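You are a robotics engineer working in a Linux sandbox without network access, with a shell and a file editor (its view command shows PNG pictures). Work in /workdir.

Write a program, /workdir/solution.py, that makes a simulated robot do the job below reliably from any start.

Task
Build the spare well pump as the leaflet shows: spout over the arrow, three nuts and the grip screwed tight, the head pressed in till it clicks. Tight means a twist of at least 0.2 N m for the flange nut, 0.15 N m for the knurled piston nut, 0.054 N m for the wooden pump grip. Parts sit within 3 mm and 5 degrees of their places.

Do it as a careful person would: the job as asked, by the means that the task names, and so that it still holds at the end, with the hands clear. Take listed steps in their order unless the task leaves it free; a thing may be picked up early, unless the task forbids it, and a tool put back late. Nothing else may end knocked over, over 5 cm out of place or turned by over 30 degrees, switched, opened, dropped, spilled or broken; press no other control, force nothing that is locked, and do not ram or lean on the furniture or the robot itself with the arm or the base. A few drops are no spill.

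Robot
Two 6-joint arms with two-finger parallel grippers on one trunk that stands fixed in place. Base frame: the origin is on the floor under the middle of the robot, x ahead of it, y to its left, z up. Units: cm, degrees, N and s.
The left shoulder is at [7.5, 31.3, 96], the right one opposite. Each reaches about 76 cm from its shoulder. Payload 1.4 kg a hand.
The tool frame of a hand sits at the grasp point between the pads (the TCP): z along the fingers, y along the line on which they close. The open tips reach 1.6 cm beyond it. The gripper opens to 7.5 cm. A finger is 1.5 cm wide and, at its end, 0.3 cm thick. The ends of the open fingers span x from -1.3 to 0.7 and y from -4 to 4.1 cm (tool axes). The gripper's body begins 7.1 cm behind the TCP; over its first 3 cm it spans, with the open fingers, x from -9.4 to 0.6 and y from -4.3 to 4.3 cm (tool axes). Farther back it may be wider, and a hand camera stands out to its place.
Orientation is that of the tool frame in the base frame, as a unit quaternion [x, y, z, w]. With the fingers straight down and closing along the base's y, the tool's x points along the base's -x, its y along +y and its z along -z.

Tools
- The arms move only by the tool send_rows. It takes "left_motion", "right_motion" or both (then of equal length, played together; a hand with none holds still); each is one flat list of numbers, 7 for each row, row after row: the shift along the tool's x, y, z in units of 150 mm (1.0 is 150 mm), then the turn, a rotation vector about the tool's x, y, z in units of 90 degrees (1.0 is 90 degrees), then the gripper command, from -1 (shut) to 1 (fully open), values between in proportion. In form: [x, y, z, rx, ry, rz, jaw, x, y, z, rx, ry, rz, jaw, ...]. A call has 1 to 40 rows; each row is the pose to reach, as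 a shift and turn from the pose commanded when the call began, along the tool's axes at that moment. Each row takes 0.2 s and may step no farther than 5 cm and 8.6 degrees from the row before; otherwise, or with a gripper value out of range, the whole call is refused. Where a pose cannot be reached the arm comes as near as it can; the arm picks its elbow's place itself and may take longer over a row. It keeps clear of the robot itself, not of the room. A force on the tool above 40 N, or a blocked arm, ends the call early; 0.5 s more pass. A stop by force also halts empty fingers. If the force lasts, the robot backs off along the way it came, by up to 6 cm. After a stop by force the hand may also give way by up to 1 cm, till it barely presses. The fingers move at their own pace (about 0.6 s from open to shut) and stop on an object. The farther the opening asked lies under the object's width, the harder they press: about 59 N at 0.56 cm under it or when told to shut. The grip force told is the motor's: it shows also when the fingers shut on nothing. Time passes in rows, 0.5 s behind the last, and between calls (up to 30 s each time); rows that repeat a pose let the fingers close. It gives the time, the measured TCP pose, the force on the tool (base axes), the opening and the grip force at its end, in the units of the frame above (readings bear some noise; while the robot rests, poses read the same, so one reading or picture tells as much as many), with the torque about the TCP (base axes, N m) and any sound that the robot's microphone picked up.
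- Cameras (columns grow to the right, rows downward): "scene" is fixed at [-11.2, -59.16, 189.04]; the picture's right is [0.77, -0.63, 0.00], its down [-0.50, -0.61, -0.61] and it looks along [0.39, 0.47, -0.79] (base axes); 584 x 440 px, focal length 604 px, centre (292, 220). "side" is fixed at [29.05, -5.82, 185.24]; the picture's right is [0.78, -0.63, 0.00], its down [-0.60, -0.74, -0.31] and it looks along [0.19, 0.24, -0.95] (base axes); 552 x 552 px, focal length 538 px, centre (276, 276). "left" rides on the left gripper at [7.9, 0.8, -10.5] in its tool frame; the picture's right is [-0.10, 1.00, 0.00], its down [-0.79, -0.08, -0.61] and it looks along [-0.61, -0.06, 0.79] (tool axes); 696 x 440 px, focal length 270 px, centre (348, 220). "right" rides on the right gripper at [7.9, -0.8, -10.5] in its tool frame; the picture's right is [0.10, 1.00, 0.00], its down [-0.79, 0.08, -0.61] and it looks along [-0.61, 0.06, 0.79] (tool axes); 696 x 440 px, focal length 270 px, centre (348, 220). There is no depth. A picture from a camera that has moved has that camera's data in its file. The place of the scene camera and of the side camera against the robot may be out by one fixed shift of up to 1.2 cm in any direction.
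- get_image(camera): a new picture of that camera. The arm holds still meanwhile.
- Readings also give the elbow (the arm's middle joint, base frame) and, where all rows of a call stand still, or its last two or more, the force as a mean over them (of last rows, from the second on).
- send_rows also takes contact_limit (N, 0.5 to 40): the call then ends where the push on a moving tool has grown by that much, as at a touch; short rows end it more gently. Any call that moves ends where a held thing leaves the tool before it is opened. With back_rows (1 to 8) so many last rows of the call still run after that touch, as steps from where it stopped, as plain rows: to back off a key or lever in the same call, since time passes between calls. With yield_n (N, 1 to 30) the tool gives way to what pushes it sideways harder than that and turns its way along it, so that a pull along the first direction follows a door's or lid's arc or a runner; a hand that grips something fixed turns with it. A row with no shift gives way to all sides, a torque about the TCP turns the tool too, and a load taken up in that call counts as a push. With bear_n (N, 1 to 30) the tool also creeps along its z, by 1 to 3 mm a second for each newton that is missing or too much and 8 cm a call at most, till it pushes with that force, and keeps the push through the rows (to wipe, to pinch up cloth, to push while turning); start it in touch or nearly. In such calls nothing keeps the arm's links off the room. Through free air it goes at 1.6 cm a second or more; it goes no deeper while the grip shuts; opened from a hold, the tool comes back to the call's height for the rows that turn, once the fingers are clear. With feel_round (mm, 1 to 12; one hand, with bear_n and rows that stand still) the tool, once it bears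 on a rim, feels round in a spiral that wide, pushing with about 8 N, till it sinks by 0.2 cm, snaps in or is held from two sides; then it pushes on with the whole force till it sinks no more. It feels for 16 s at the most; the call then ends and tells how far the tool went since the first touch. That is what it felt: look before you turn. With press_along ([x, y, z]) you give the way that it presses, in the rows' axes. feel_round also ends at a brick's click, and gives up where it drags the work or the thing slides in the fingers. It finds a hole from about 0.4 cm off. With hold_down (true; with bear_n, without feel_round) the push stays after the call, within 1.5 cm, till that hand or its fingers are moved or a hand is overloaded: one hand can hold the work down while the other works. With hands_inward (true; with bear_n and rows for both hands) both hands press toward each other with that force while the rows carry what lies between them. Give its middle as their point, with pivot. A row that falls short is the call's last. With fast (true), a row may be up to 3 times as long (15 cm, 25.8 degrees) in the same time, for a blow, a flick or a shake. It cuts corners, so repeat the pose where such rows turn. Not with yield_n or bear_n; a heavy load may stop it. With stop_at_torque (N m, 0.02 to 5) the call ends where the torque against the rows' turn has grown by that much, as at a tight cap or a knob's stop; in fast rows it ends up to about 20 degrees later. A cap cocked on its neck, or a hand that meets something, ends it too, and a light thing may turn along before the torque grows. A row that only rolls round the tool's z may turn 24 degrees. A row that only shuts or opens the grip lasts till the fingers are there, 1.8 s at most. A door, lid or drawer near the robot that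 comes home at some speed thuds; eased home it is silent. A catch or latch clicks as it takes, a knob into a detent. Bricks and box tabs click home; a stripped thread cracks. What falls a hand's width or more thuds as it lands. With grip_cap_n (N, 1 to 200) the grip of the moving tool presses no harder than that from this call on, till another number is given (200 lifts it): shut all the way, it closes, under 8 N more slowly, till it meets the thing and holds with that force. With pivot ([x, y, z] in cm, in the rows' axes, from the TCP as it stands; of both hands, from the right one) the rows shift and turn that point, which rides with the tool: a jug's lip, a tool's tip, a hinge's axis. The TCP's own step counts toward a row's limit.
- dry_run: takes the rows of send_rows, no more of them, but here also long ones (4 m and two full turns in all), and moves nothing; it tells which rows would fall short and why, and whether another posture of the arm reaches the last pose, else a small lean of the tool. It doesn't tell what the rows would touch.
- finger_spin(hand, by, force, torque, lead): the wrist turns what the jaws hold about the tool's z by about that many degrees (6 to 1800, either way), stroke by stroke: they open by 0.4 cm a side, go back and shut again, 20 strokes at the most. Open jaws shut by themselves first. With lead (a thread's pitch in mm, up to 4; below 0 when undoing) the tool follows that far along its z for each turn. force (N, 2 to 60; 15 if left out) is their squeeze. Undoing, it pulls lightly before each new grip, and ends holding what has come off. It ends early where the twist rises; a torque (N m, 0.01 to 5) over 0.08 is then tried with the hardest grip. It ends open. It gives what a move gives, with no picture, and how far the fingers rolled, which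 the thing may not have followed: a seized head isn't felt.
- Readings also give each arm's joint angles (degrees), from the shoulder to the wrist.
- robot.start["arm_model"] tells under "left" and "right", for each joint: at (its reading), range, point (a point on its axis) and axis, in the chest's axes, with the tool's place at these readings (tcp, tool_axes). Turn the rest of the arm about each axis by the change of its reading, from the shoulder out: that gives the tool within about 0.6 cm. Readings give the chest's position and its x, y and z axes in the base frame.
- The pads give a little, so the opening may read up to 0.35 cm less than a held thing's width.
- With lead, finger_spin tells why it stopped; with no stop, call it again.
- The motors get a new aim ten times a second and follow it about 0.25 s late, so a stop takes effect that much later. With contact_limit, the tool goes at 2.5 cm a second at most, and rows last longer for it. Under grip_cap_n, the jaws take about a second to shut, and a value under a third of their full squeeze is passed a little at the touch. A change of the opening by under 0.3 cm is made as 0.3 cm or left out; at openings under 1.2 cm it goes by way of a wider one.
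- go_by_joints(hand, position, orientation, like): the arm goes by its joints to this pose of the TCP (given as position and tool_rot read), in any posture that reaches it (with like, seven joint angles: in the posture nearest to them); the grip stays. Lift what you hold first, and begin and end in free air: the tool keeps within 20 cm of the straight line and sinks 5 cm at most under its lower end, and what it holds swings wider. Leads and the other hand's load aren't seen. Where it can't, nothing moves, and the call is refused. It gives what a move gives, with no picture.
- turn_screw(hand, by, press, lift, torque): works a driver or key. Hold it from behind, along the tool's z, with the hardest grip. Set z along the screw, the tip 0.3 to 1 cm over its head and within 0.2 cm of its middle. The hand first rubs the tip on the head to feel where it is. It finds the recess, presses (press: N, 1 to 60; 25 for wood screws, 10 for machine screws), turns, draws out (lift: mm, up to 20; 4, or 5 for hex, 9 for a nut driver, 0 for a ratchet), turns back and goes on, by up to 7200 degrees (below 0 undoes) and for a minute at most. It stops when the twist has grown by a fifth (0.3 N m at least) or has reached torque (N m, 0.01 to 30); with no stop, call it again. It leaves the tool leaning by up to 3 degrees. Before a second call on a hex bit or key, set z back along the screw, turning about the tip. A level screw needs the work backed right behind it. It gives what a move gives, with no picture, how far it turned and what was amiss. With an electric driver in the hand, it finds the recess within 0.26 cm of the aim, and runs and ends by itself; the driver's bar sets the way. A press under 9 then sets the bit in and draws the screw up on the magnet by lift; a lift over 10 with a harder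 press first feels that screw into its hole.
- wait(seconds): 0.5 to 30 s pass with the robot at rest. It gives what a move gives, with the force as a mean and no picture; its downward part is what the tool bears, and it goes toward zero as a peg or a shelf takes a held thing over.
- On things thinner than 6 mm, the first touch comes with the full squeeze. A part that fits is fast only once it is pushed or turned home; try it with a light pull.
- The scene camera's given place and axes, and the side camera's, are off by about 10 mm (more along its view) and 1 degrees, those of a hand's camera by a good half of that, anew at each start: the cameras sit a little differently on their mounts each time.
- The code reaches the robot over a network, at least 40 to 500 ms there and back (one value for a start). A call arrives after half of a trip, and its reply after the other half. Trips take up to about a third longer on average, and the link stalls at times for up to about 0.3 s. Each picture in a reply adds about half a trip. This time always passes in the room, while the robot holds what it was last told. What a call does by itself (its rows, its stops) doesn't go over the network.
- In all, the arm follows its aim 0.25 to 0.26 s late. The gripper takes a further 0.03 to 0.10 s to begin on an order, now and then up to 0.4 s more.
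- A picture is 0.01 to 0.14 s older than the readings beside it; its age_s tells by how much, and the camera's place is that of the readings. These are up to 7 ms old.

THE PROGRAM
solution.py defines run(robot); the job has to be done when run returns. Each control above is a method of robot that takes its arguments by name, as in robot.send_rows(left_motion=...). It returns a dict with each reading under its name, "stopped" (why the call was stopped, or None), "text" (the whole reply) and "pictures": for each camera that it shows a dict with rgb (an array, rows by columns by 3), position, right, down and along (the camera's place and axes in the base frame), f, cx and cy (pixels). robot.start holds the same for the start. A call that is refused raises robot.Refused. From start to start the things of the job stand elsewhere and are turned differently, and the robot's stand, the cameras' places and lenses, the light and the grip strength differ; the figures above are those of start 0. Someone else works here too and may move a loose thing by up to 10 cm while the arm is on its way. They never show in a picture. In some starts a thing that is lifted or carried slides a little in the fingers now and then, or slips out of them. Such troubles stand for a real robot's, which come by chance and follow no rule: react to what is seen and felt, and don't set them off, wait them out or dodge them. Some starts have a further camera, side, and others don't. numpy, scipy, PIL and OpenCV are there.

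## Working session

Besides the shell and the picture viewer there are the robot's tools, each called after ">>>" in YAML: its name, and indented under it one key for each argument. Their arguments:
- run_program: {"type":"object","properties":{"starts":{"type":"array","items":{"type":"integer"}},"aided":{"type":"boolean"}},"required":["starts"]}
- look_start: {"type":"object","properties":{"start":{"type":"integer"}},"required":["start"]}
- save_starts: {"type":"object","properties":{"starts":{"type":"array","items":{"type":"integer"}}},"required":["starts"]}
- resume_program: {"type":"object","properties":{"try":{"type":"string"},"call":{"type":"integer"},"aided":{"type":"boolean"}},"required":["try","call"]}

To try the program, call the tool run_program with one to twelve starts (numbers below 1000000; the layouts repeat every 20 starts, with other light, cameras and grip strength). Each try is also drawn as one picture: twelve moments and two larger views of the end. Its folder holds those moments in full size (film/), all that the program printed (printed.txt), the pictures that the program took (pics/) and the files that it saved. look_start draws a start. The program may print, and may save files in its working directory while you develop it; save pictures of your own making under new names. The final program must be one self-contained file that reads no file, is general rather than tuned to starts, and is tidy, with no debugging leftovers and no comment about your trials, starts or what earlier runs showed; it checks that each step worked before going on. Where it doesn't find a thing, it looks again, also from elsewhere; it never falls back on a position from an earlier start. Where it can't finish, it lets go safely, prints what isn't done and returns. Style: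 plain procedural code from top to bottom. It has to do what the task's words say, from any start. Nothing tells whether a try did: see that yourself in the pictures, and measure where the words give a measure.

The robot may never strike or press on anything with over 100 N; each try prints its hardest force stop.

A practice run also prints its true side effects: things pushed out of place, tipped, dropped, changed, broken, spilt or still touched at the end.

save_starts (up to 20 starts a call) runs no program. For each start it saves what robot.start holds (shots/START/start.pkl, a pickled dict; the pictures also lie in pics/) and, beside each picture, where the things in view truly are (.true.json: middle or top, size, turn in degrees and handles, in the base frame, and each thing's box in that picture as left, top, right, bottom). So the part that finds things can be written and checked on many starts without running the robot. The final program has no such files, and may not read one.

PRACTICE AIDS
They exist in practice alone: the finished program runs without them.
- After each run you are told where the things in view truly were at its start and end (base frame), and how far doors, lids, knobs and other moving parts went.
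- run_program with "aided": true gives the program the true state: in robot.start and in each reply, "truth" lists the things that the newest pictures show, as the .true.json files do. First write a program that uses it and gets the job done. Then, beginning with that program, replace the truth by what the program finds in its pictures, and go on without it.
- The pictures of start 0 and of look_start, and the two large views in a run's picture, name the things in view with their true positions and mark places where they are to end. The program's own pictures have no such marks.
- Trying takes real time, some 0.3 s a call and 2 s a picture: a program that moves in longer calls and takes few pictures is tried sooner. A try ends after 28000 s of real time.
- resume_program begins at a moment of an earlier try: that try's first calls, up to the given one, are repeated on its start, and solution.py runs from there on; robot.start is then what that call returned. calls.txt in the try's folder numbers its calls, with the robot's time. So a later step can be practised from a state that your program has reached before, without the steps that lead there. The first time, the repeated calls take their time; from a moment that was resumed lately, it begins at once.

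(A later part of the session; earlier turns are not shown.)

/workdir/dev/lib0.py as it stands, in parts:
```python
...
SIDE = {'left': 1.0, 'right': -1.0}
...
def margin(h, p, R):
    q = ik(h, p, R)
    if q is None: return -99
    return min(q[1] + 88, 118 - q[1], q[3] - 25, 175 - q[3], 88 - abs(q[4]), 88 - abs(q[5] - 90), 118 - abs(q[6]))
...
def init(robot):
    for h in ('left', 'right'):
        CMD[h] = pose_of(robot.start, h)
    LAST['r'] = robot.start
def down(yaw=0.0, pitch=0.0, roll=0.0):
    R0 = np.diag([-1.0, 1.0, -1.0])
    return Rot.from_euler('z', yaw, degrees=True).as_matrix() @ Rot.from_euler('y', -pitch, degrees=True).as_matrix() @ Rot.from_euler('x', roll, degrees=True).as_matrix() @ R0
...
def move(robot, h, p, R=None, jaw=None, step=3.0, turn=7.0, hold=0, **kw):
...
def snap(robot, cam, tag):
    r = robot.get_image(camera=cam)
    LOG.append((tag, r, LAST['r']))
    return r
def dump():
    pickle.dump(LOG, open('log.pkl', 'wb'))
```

>>> run_program:
  starts: [1]
  aided: true

```text
start 1: the program ran to its end; ended at 63 s after 40 calls; force stops 0; side effects: none; picture: runs/004_start1/film.png
truly, at the start (base frame, cm): pump foot middle [53.6, 2.0, 76.4], turned -90.0 degrees; rubber gasket middle [37.0, 31.0, 74.1], turned -90.0 degrees; brass poppet middle [46.6, 19.7, 74.8], turned -60.0 degrees; pump barrel middle [50.4, 31.0, 79.4], turned -90.0 degrees; pump piston middle [43.6, -35.5, 81.4], turned 82.0 degrees; leather seal middle [61.3, -24.3, 73.9], turned -168.0 degrees; flange nut middle [43.6, 12.4, 74.0], turned -70.0 degrees; flange nut middle [36.2, 2.9, 74.0], turned 74.0 degrees; knurled piston nut middle [41.3, -11.0, 74.5], turned 5.0 degrees; pump head middle [51.0, -32.0, 74.6], turned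 -90.0 degrees; wooden pump grip middle [38.0, -30.0, 75.1], turned -90.0 degrees; pump board middle [47.0, 2.0, 73.2], turned -90.0 degrees
truly, at the end (base frame, cm): pump foot middle [53.6, 2.0, 76.4], turned -90.0 degrees; rubber gasket middle [37.0, 31.0, 74.1], turned -90.0 degrees; brass poppet middle [46.6, 19.7, 74.8], turned -60.0 degrees; pump barrel middle [50.4, 31.0, 79.4], turned -90.0 degrees; pump piston middle [43.6, -35.5, 81.4], turned 82.0 degrees; leather seal middle [61.3, -24.3, 73.9], turned -168.0 degrees; flange nut middle [43.6, 12.4, 74.0], turned -70.0 degrees; flange nut middle [36.2, 2.9, 74.0], turned 74.0 degrees; knurled piston nut middle [41.3, -11.0, 74.5], turned 5.0 degrees; pump head middle [51.0, -32.0, 74.6], turned -90.0 degrees; wooden pump grip middle [38.0, -30.0, 75.1], turned -90.0 degrees; pump board middle [47.0, 2.0, 73.2], turned -90.0 degrees; pump leaflet middle [73.8, 4.5, 85.3], turned -89.0 degrees
07] rot [ 0.02 -0.19 -0.19] F [-5.2, -2.8, -0.2] T [-0.02, -0.05, -0.03] gap 7.5 t 39.8 []
['stopped', 'text', 'taken', 'truth', 'pictures'] [17.03 55.59  0.   48.65 25.72 94.53  3.76] [17.0, 55.4, 0.0, 49.0, 25.5, 94.5, 3.8]
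right cmd [ 50. -12. 100.] err [ 0.18 -0.04 -0.06] rot [-0.23 -0.01  0.31] F [3.2, 1.5, 0.2] T [0.06, -0.05, 0.05] gap 7.5 t 42.0 []
right cmd [ 65. -12.  87.] err [-0.11  0.06  0.12] rot [-0.02 -0.08 -0.41] F [-7.5, -2.4, -1.5] T [0.03, 0.0, -0.02] gap 7.5 t 44.0 []
['stopped', 'text', 'taken', 'truth', 'pictures'] [17.81 57.97  0.   49.52 32.61 94.1   4.84] [17.8, 57.9, 0.0, 49.7, 32.4, 94.0, 4.8]
right cmd [ 50.  -2. 100.] err [ 0.25 -0.23 -0.13] rot [ 0.22 -0.2   0.37] F [2.0, 2.2, 0.5] T [-0.01, -0.02, 0.03] gap 7.5 t 46.3 []
right cmd [72. -2. 98.] err [ 0.02 -0.06  0.14] rot [-0.09 -0.19  0.11] F [-4.0, -1.6, 0.2] T [0.02, -0.04, -0.03] gap 7.5 t 48.5 []
['stopped', 'text', 'taken', 'truth', 'pictures'] [24.61 63.54  0.   34.08 12.43 97.95  2.74] [24.6, 63.4, 0.0, 34.5, 12.1, 98.1, 2.8]
right cmd [ 50.  -2. 100.] err [ 0.1  0.2 -0.1] rot [ 0.11 -0.    0.17] F [-1.5, -1.0, -1.1] T [-0.02, -0.05, 0.01] gap 7.5 t 50.9 []
right cmd [68. -2. 92.] err [-0.21  0.1  -0.01] rot [-0.2  -0.18 -0.15] F [-6.1, -4.0, -1.2] T [0.01, -0.03, -0.03] gap 7.5 t 52.9 []
['stopped', 'text', 'taken', 'truth', 'pictures'] [25.99 63.7   0.   36.22 25.31 97.61  5.05] [26.0, 63.7, 0.0, 36.2, 25.4, 97.6, 5.1]
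right cmd [ 50.  -2. 100.] err [ 0.02 -0.21  0.03] rot [-0.16 -0.46  0.14] F [3.2, 1.7, 1.0] T [0.01, -0.02, 0.0] gap 7.5 t 55.1 []
right cmd [65. -2. 87.] err [0.05 0.04 0.03] rot [-0.11 -0.15 -0.01] F [-7.0, -4.1, 0.4] T [0.05, -0.07, -0.08] gap 7.5 t 57.4 []
['stopped', 'text', 'taken', 'truth', 'pictures'] [26.6  67.4   0.   34.1  33.74 96.36  6.16] [26.6, 67.4, 0.0, 34.0, 33.8, 96.3, 6.2]
right cmd [ 40. -30. 100.] err [-0.22  0.07 -0.1 ] rot [-0.02 -0.27 -0.36] F [-0.7, -0.1, -1.2] T [-0.03, -0.06, -0.02] gap 7.5 t 61.0 []
   margin 5 9 -99
   margin 6 9 -99
   margin 7 9 -99
   margin 8 9 -99
   margin 9 9 -99
left cmd [ 66.  30. 100.] err [-13.34  -0.01  -0.51] rot [  0.   -13.89   0.  ] F [5.5, 0.3, 1.3] T [0.0, 0.05, 0.02] gap 7.5 t 62.6 ['left hand out of reach, approached as far as the arm can: row 5 (row 5: joint 4 at its end (1 is at the shoulder); short by 1.7 cm and 2.0 degrees)']
   margin 1 1 -99
left cmd [ 63.  30. 100.] err [-12.75  -0.16  -0.79] rot [  0.   -16.33   0.  ] F [1.1, -0.5, 0.7] T [-0.01, 0.02, 0.0] gap 7.5 t 63.4 []
```

```bash
cd /workdir; ls runs/004_start1/pics | grep png | tr '\n' ' '; python3 -c "
import cv2,numpy as np,pickle
L=pickle.load(open('runs/004_start1/log.pkl','rb'))
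ims=[list(r['pictures'].values())[0]['rgb'][::-1,::-1,::-1] for _,r,_ in L]
for k,sel in enumerate(([0,1,2,3],[4,5,6,7],[8,9,10,11])):
    cv2.imwrite(f'v/a{k}.png',cv2.resize(np.vstack([np.hstack([ims[sel[0]],ims[sel[1]]]),np.hstack([ims[sel[2]],ims[sel[3]]])]),None,fx=1.4,fy=1.4,interpolation=cv2.INTER_CUBIC))
"
```

```text
000_left.png 000_right.png 000_scene.png 000_side.png 003_left.png 007_left.png 011_left.png 014_left.png 018_left.png 022_left.png 027_right.png 031_right.png 034_right.png 038_right.png 042_right.png 045_right.png 
```

View /workdir/v/a0.png

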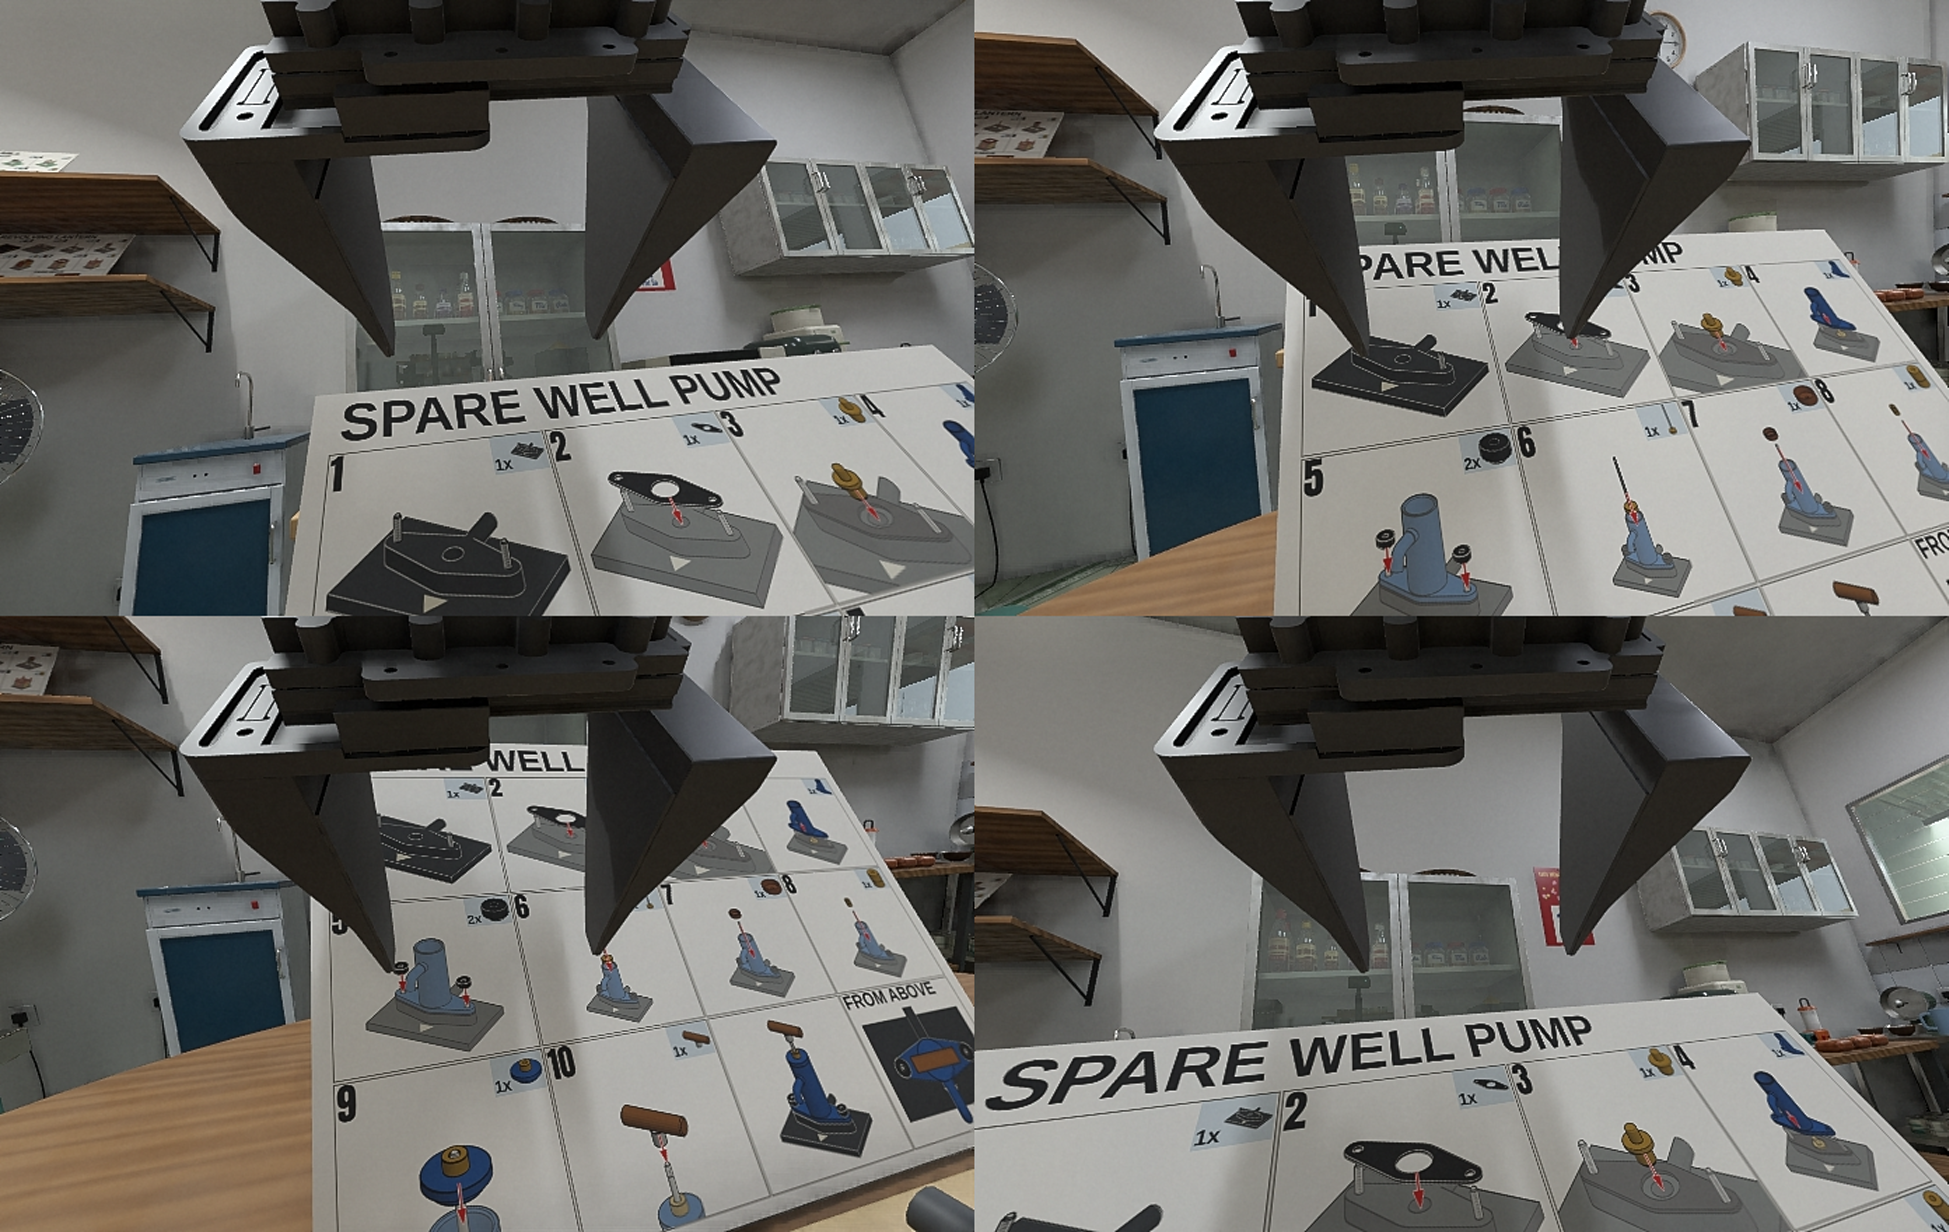

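View /workdir/v/a2.png

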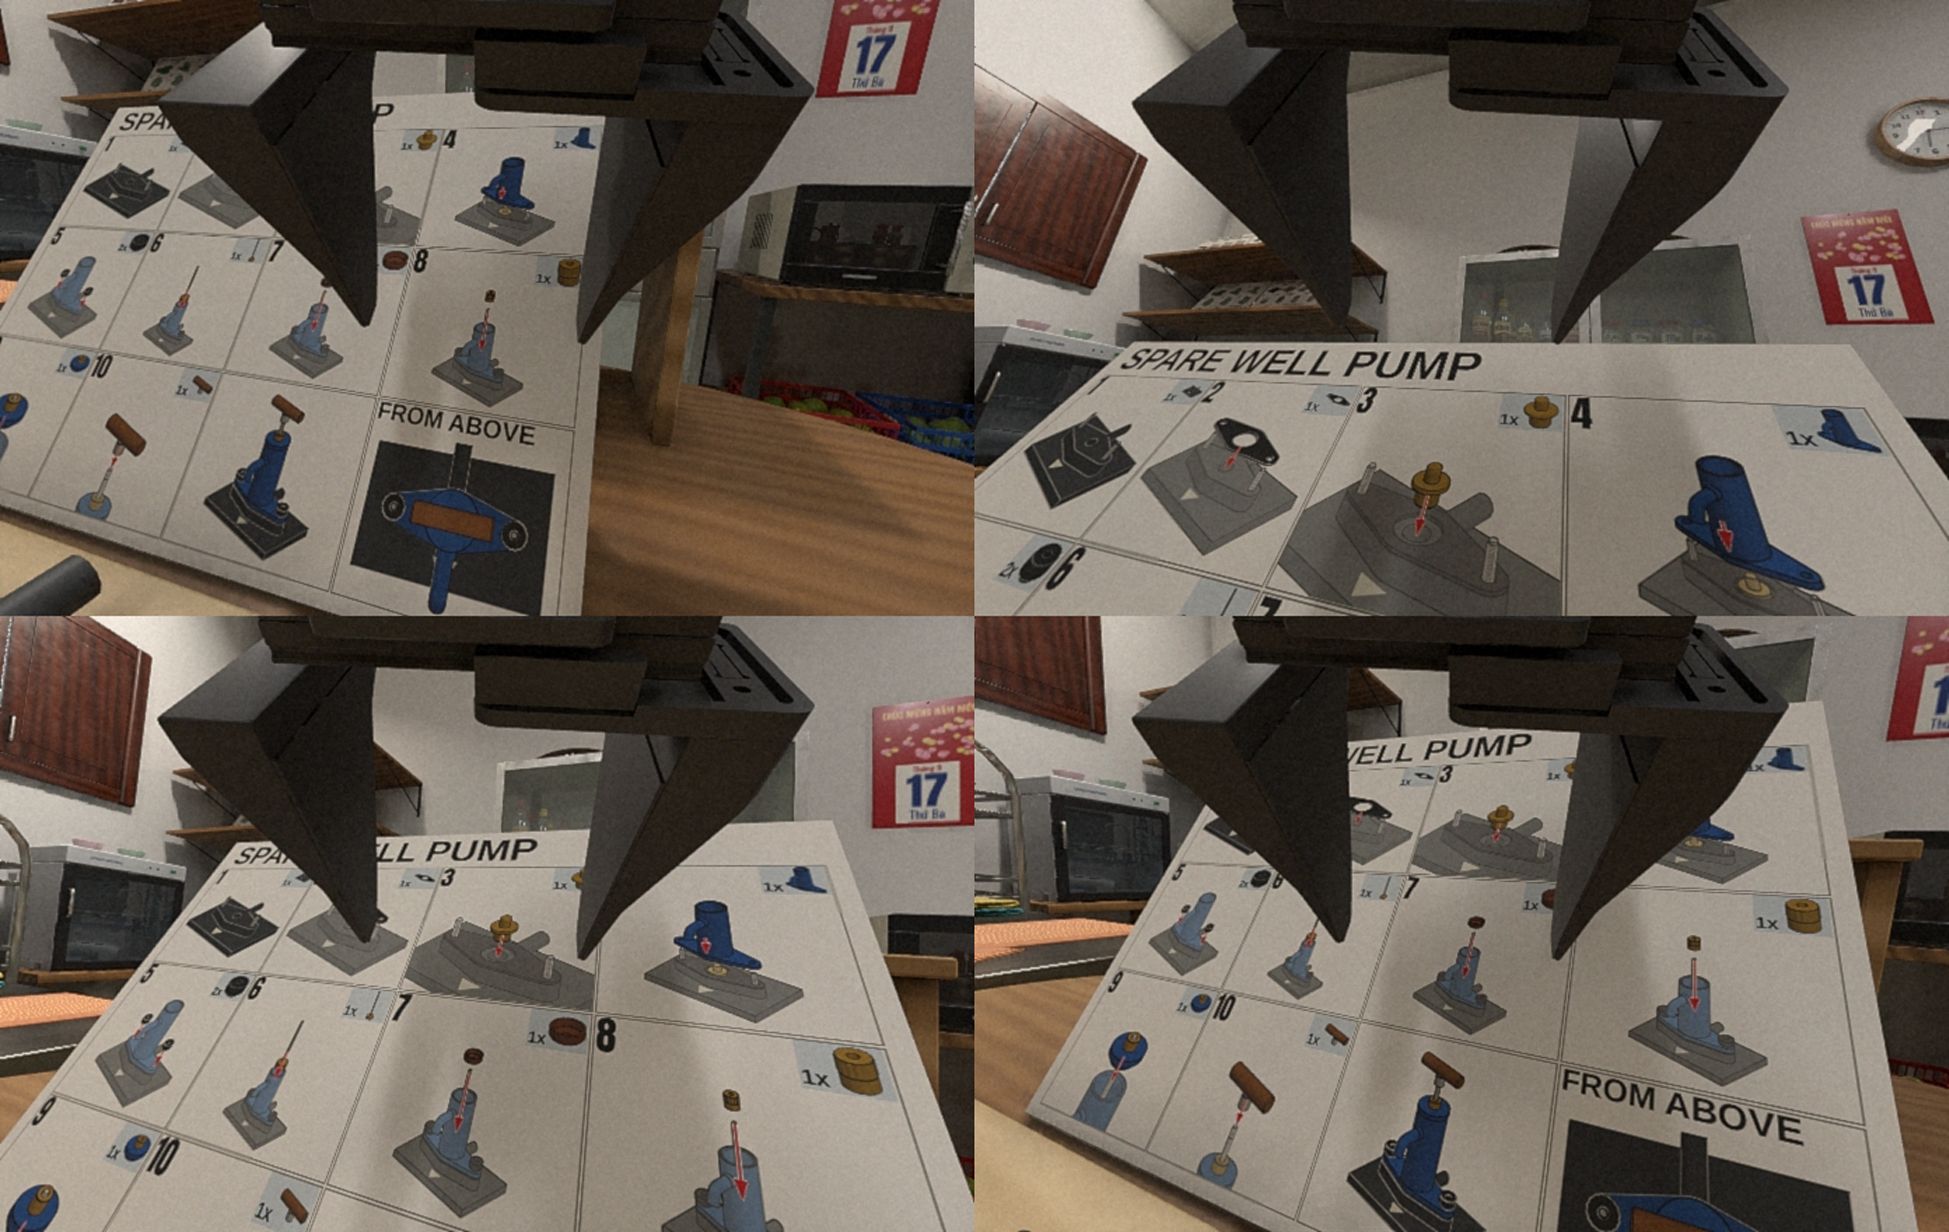

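```bash
cd /workdir
cat > dev/e3.py <<'EOF'
def at(robot, h, p, pitch=0, dyaw=0, roll=0, tag='v', via=None):
    yaw = np.degrees(np.arctan2(p[1] - 30 * SIDE[h], p[0] - 6)) + dyaw
    R = down(yaw, pitch, roll)
    if margin(h, p, R) < 0:
        print('skip', p); return
    if via: move(robot, h, [p[0], p[1], via], R, step=4.5, turn=8.5)
    move(robot, h, p, R, step=4.5, turn=8.5, hold=1)
    snap(robot, h, tag)
    if via: move(robot, h, [p[0], p[1], via], R, step=4.5, turn=8.5)
def run(robot):
    init(robot)
    h = 'left'
    at(robot, h, [33, 20, 100], 0)
    at(robot, h, [33, 20, 100], 0, -50)
    at(robot, h, [33, 20, 100], 0, 50)
    at(robot, h, [40, 10, 96], 10, 0, 15)
    at(robot, h, [40, 10, 96], 10, 0, -15)
    at(robot, h, [50, 15, 96], 25)
    at(robot, h, [30, 30, 92], -15)
    at(robot, h, [37, 31, 88], -20)
    at(robot, h, [37, 31, 77], 0, via=88)
    at(robot, h, [35, 31, 77.5], 30, via=88)
    at(robot, h, [50.4, 31, 91], 10)
    at(robot, h, [53, 31, 89], 20)
    at(robot, h, [44, 19.7, 88], 10)
    at(robot, h, [46.6, 19.7, 78.5], 10, via=88)
    at(robot, h, [43.6, 12.4, 76.5], 0, via=88)
    at(robot, h, [43.6, 12.4, 77], 35, via=88)
    at(robot, h, [53.6, 2, 82], 25, via=90)
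    at(robot, h, [51.6, 4, 83], 45, via=90)
    move(robot, h, [30, 35, 100], down())
    h = 'right'
    at(robot, h, [30, -20, 100], 0)
    at(robot, h, [30, -20, 100], 0, 50)
    at(robot, h, [30, -20, 100], 0, -50)
    at(robot, h, [38, -12, 96], 10, 0, 15)
    at(robot, h, [38, -12, 96], 10, 0, -15)
    at(robot, h, [41.3, -11, 77.5], 0, via=92)
    at(robot, h, [41.3, -11, 77.5], 35, via=92)
    at(robot, h, [53.6, 0, 84], 30, via=94)
    at(robot, h, [61.3, -24.3, 77], 30, via=92)
    at(robot, h, [51, -28, 79], 20, -20, via=96)
    at(robot, h, [41, -35.5, 93], 10, via=96)
    at(robot, h, [40, -35.5, 89], 45, via=96)
    at(robot, h, [35, -31, 80], 40, via=96)
    dump()
EOF
cat dev/lib0.py dev/e3.py > solution.py
```

```text
(no output)
```

>>> run_program:
  starts: [1]
  aided: true

```text
start 1: the program ran to its end; ended at 99 s after 93 calls; force stops 0; side effects: none; picture: runs/005_start1/film.png
truly, at the start (base frame, cm): pump foot middle [53.6, 2.0, 76.4], turned -90.0 degrees; rubber gasket middle [37.0, 31.0, 74.1], turned -90.0 degrees; brass poppet middle [46.6, 19.7, 74.8], turned -60.0 degrees; pump barrel middle [50.4, 31.0, 79.4], turned -90.0 degrees; pump piston middle [43.6, -35.5, 81.4], turned 82.0 degrees; leather seal middle [61.3, -24.3, 73.9], turned -168.0 degrees; flange nut middle [43.6, 12.4, 74.0], turned -70.0 degrees; flange nut middle [36.2, 2.9, 74.0], turned 74.0 degrees; knurled piston nut middle [41.3, -11.0, 74.5], turned 5.0 degrees; pump head middle [51.0, -32.0, 74.6], turned -90.0 degrees; wooden pump grip middle [38.0, -30.0, 75.1], turned -90.0 degrees; pump board middle [47.0, 2.0, 73.2], turned -90.0 degrees
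truly, at the end (base frame, cm): pump foot middle [53.6, 2.0, 76.4], turned -90.0 degrees; rubber gasket middle [37.0, 31.0, 74.1], turned -90.0 degrees; brass poppet middle [46.6, 19.7, 74.8], turned -60.0 degrees; pump barrel middle [50.4, 31.0, 79.4], turned -90.0 degrees; pump piston middle [43.6, -35.5, 81.4], turned 82.0 degrees; leather seal middle [61.3, -24.3, 73.9], turned -168.0 degrees; flange nut middle [43.6, 12.4, 74.0], turned -70.0 degrees; flange nut middle [36.2, 2.9, 74.0], turned 74.0 degrees; knurled piston nut middle [41.3, -11.0, 74.5], turned 5.0 degrees; pump head middle [51.0, -32.0, 74.6], turned -90.0 degrees; wooden pump grip middle [38.0, -30.0, 75.1], turned -90.0 degrees; pump board middle [47.0, 2.0, 73.2], turned -90.0 degrees
 -2.6] T [0.04, -0.07, -0.05] gap 7.5 t 74.2 []
right cmd [53.6  0.  94. ] err [ 0.41 -0.07  0.04] rot [-0.09  0.08 -0.16] F [5.2, 2.7, 2.2] T [0.03, 0.07, 0.01] gap 7.5 t 75.6 []
right cmd [53.6  0.  84. ] err [ 0.08 -0.06  0.15] rot [ 0.06 -0.14 -0.01] F [-1.3, -0.5, 0.8] T [0.01, -0.05, 0.01] gap 7.5 t 77.1 []
right cmd [53.6  0.  94. ] err [-0.09 -0.07 -0.06] rot [-0.11  0.04 -0.02] F [-0.5, -2.0, -0.7] T [0.02, -0.05, -0.01] gap 7.5 t 78.4 []
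right cmd [ 61.3 -24.3  92. ] err [0.21 0.09 0.17] rot [-0.05  0.06  0.04] F [-7.9, -0.5, -1.9] T [-0.03, -0.04, 0.09] gap 7.5 t 80.2 []
right cmd [ 61.3 -24.3  77. ] err [ 0.24 -0.14  0.17] rot [-0.13  0.06 -0.1 ] F [-5.5, -0.5, 0.3] T [-0.01, -0.08, -0.01] gap 7.5 t 81.8 []
right cmd [ 61.3 -24.3  92. ] err [-0.06 -0.13 -0.56] rot [-0.18  0.42  0.01] F [-0.5, 0.1, -2.7] T [0.01, -0.05, 0.0] gap 7.5 t 83.4 []
right cmd [ 51. -28.  96.] err [-0.02  0.35 -0.42] rot [-0.01 -0.16  0.16] F [-4.2, 0.4, -2.1] T [0.02, -0.03, 0.02] gap 7.5 t 84.7 []
right cmd [ 51. -28.  79.] err [-0.04 -0.1  -0.12] rot [-0.25 -0.01 -0.34] F [-0.1, 0.4, 0.3] T [-0.01, 0.0, 0.0] gap 7.5 t 86.4 []
right cmd [ 51. -28.  96.] err [ 0.02  0.08 -0.69] rot [-0.27  0.24  0.  ] F [-1.3, 0.0, -1.9] T [0.02, -0.05, 0.02] gap 7.5 t 87.9 []
right cmd [ 41.  -35.5  96. ] err [ 0.43  0.06 -0.31] rot [-0.47  0.02 -0.21] F [3.4, -0.1, 0.4] T [0.0, 0.01, -0.03] gap 7.5 t 89.2 []
right cmd [ 41.  -35.5  93. ] err [ 0.14  0.   -0.18] rot [-0.46  0.14 -0.21] F [1.0, 0.1, 0.7] T [-0.03, 0.04, -0.03] gap 7.5 t 90.2 []
right cmd [ 41.  -35.5  96. ] err [ 0.02  0.01 -0.45] rot [-0.45  0.25 -0.21] F [-0.5, -0.3, -1.2] T [-0.02, -0.02, -0.02] gap 7.5 t 91.1 []
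right cmd [ 40.  -35.5  96. ] err [-0.08 -0.11 -0.06] rot [-0.14  0.06 -0.06] F [1.9, -0.4, 0.5] T [-0.03, 0.04, -0.04] gap 7.5 t 92.8 []
right cmd [ 40.  -35.5  89. ] err [-0.1  -0.05  0.22] rot [-0.14  0.06 -0.06] F [-0.1, -0.2, 2.5] T [0.04, 0.06, -0.01] gap 7.5 t 94.1 []
right cmd [ 40.  -35.5  96. ] err [ 0.13 -0.17  0.05] rot [-0.09  0.06 -0.16] F [-0.6, 0.5, -2.4] T [0.01, -0.03, 0.03] gap 7.5 t 95.2 []
right cmd [ 35. -31.  96.] err [-0.03 -0.08  0.16] rot [-0.2  -0.24 -0.17] F [1.2, 0.7, 1.0] T [0.0, 0.03, -0.05] gap 7.5 t 96.2 []
right cmd [ 35. -31.  80.] err [-0.15  0.19  0.12] rot [-0.13 -0.13 -0.02] F [-0.6, -0.5, 0.6] T [-0.01, 0.01, 0.01] gap 7.5 t 97.8 []
right cmd [ 35. -31.  96.] err [-0.27 -0.2  -0.01] rot [-0.16 -0.02 -0.28] F [-1.4, 1.0, -1.9] T [-0.01, -0.03, -0.05] gap 7.5 t 99.4 []
```

```bash
cd /workdir; grep -n -E "skip|margin|reach|stopp" runs/005_start1/printed.txt | cut -c1-300; python3 -c "
import cv2,numpy as np,pickle
L=pickle.load(open('runs/005_start1/log.pkl','rb'))
ims=[list(r['pictures'].values())[0]['rgb'][::-1,::-1,::-1].copy() for _,r,_ in L]
print(len(ims))
for i,im in enumerate(ims): cv2.putText(im,str(i),(5,25),0,0.9,(0,255,255),2)
while len(ims)%9: ims.append(ims[0]*0)
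for k in range(len(ims)//9):
    cv2.imwrite(f'v/a{k}.png',np.vstack([np.hstack(ims[k*9+j*3:k*9+j*3+3]) for j in range(3)]))
"
```

```text
31
```

View /workdir/v/a0.png

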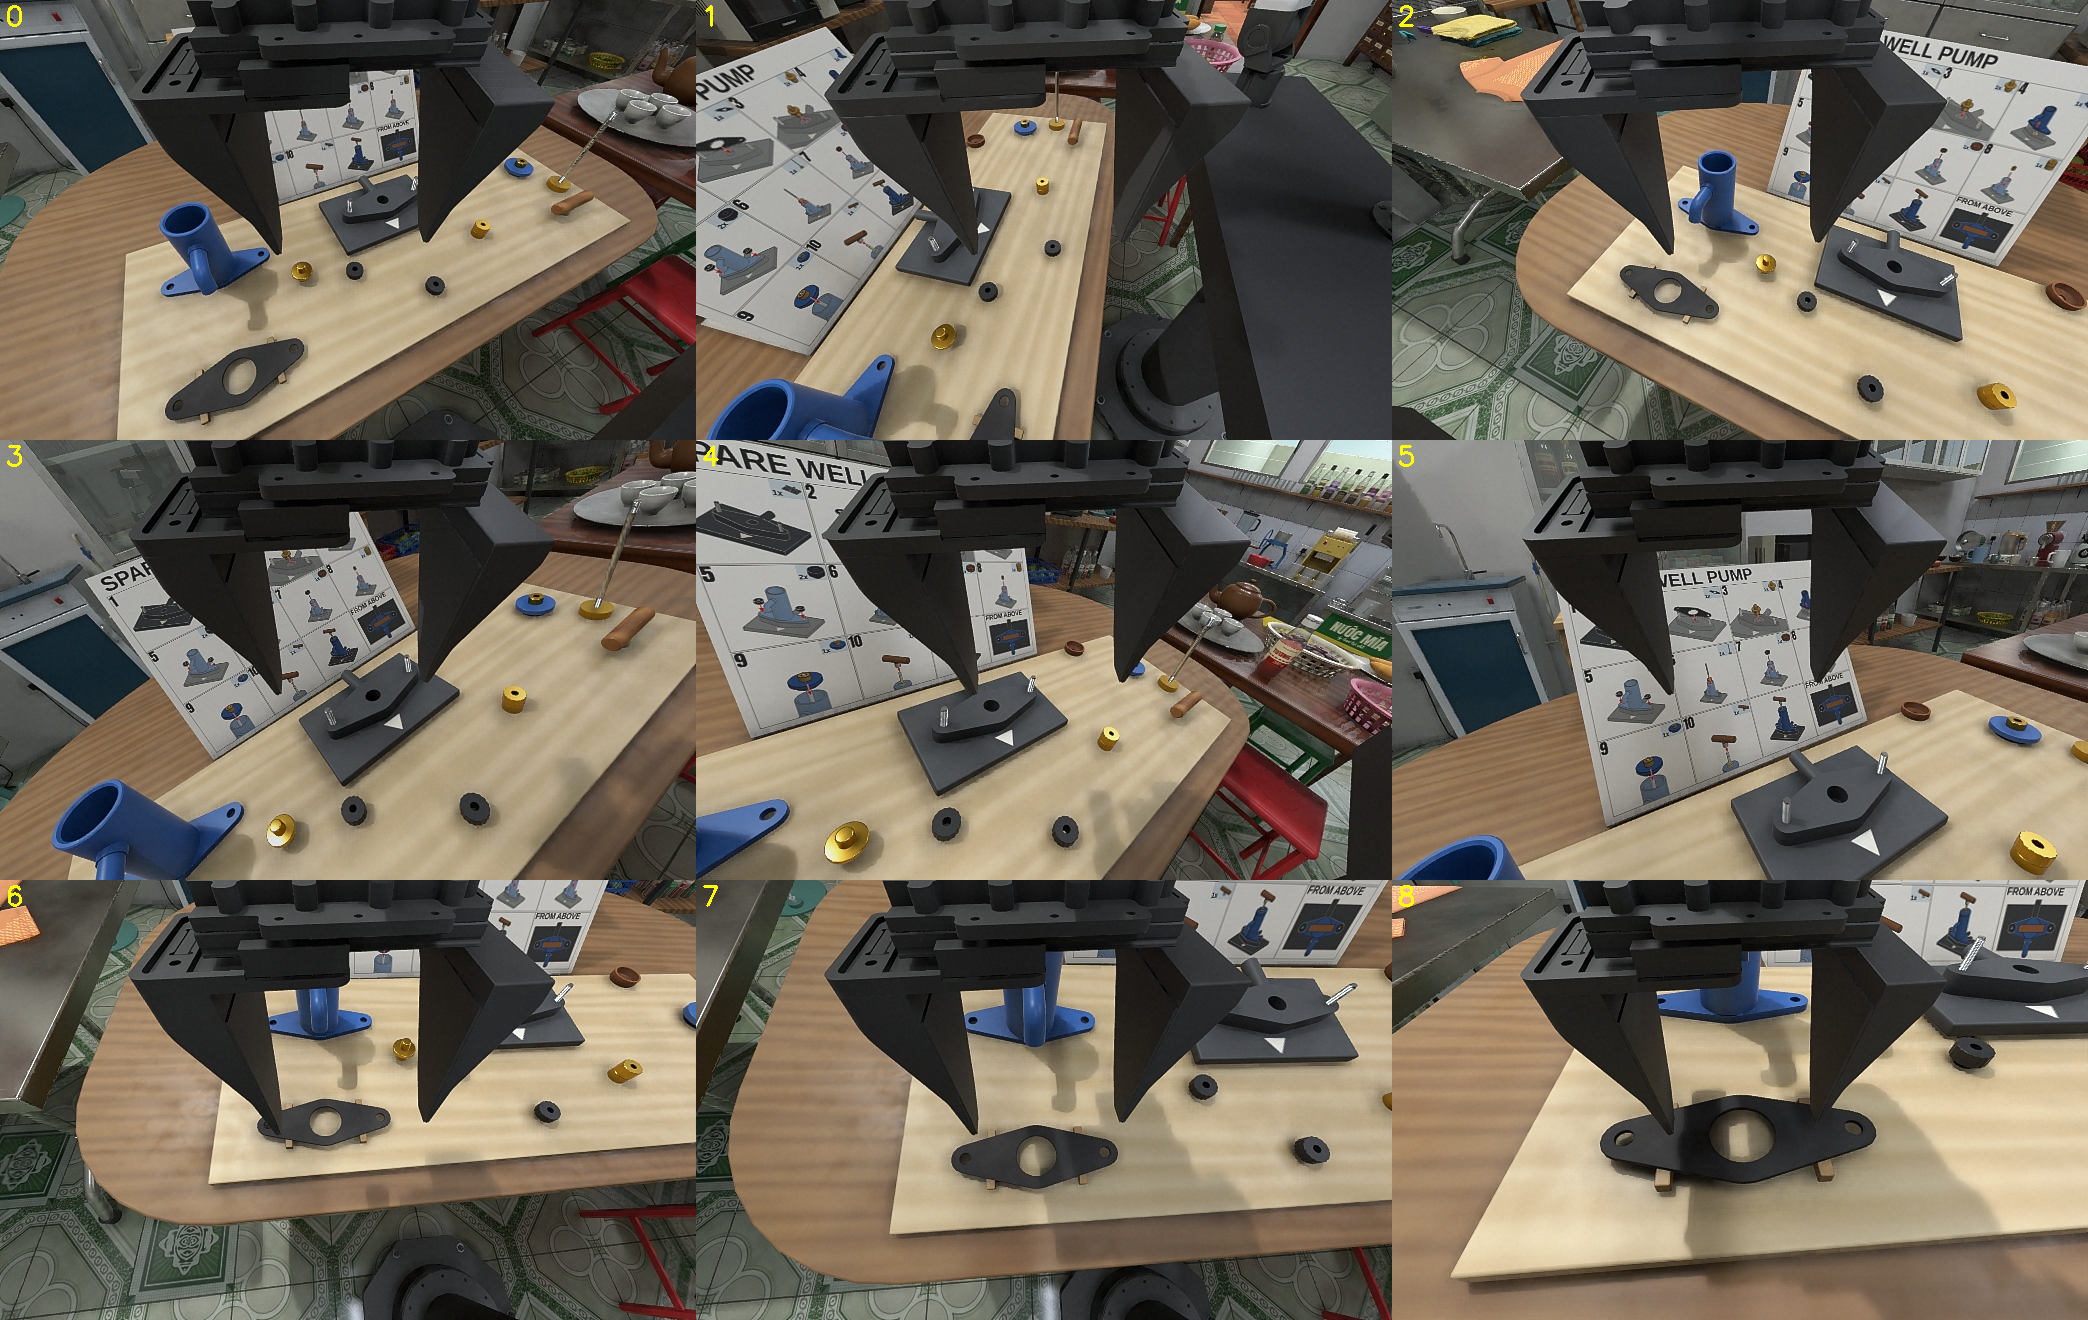

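View /workdir/v/a1.png

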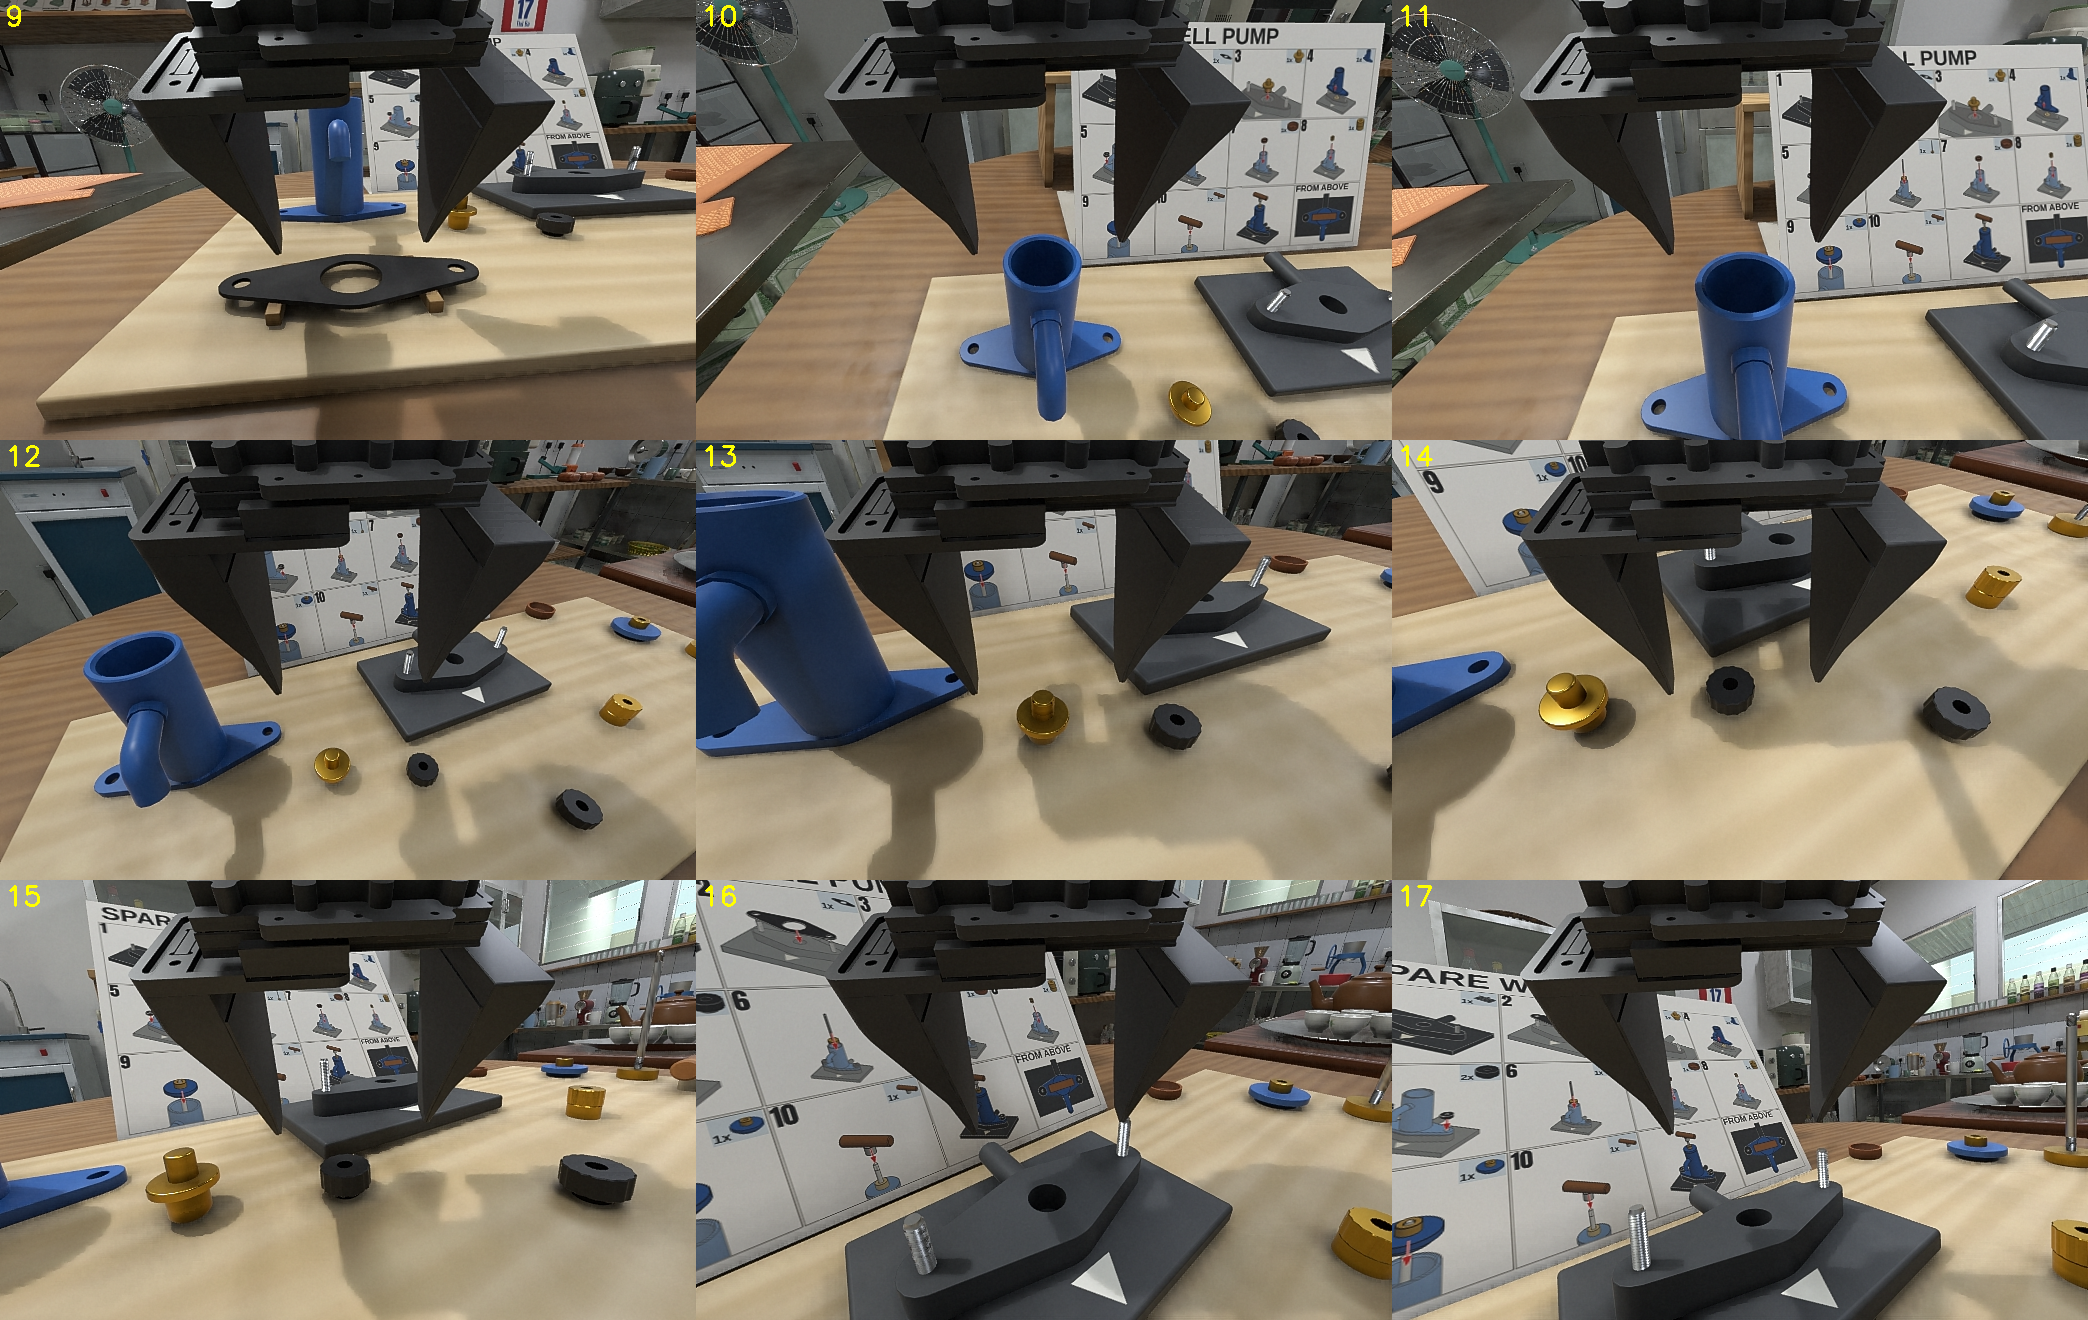

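```bash
cd /workdir; python3 -c "
import cv2,numpy as np,pickle
L=pickle.load(open('runs/005_start1/log.pkl','rb'))
ims=[list(r['pictures'].values())[0]['rgb'][::-1,::-1,::-1].copy() for _,r,_ in L]
for i,im in enumerate(ims): cv2.putText(im,str(i),(5,25),0,0.9,(0,255,255),2)
sel=[18,23,24,26,27,28,29,30,25]
cv2.imwrite(f'v/a.png',np.vstack([np.hstack([ims[i] for i in sel[j*3:j*3+3]]) for j in range(3)]))
"
```

```text
(no output)
```

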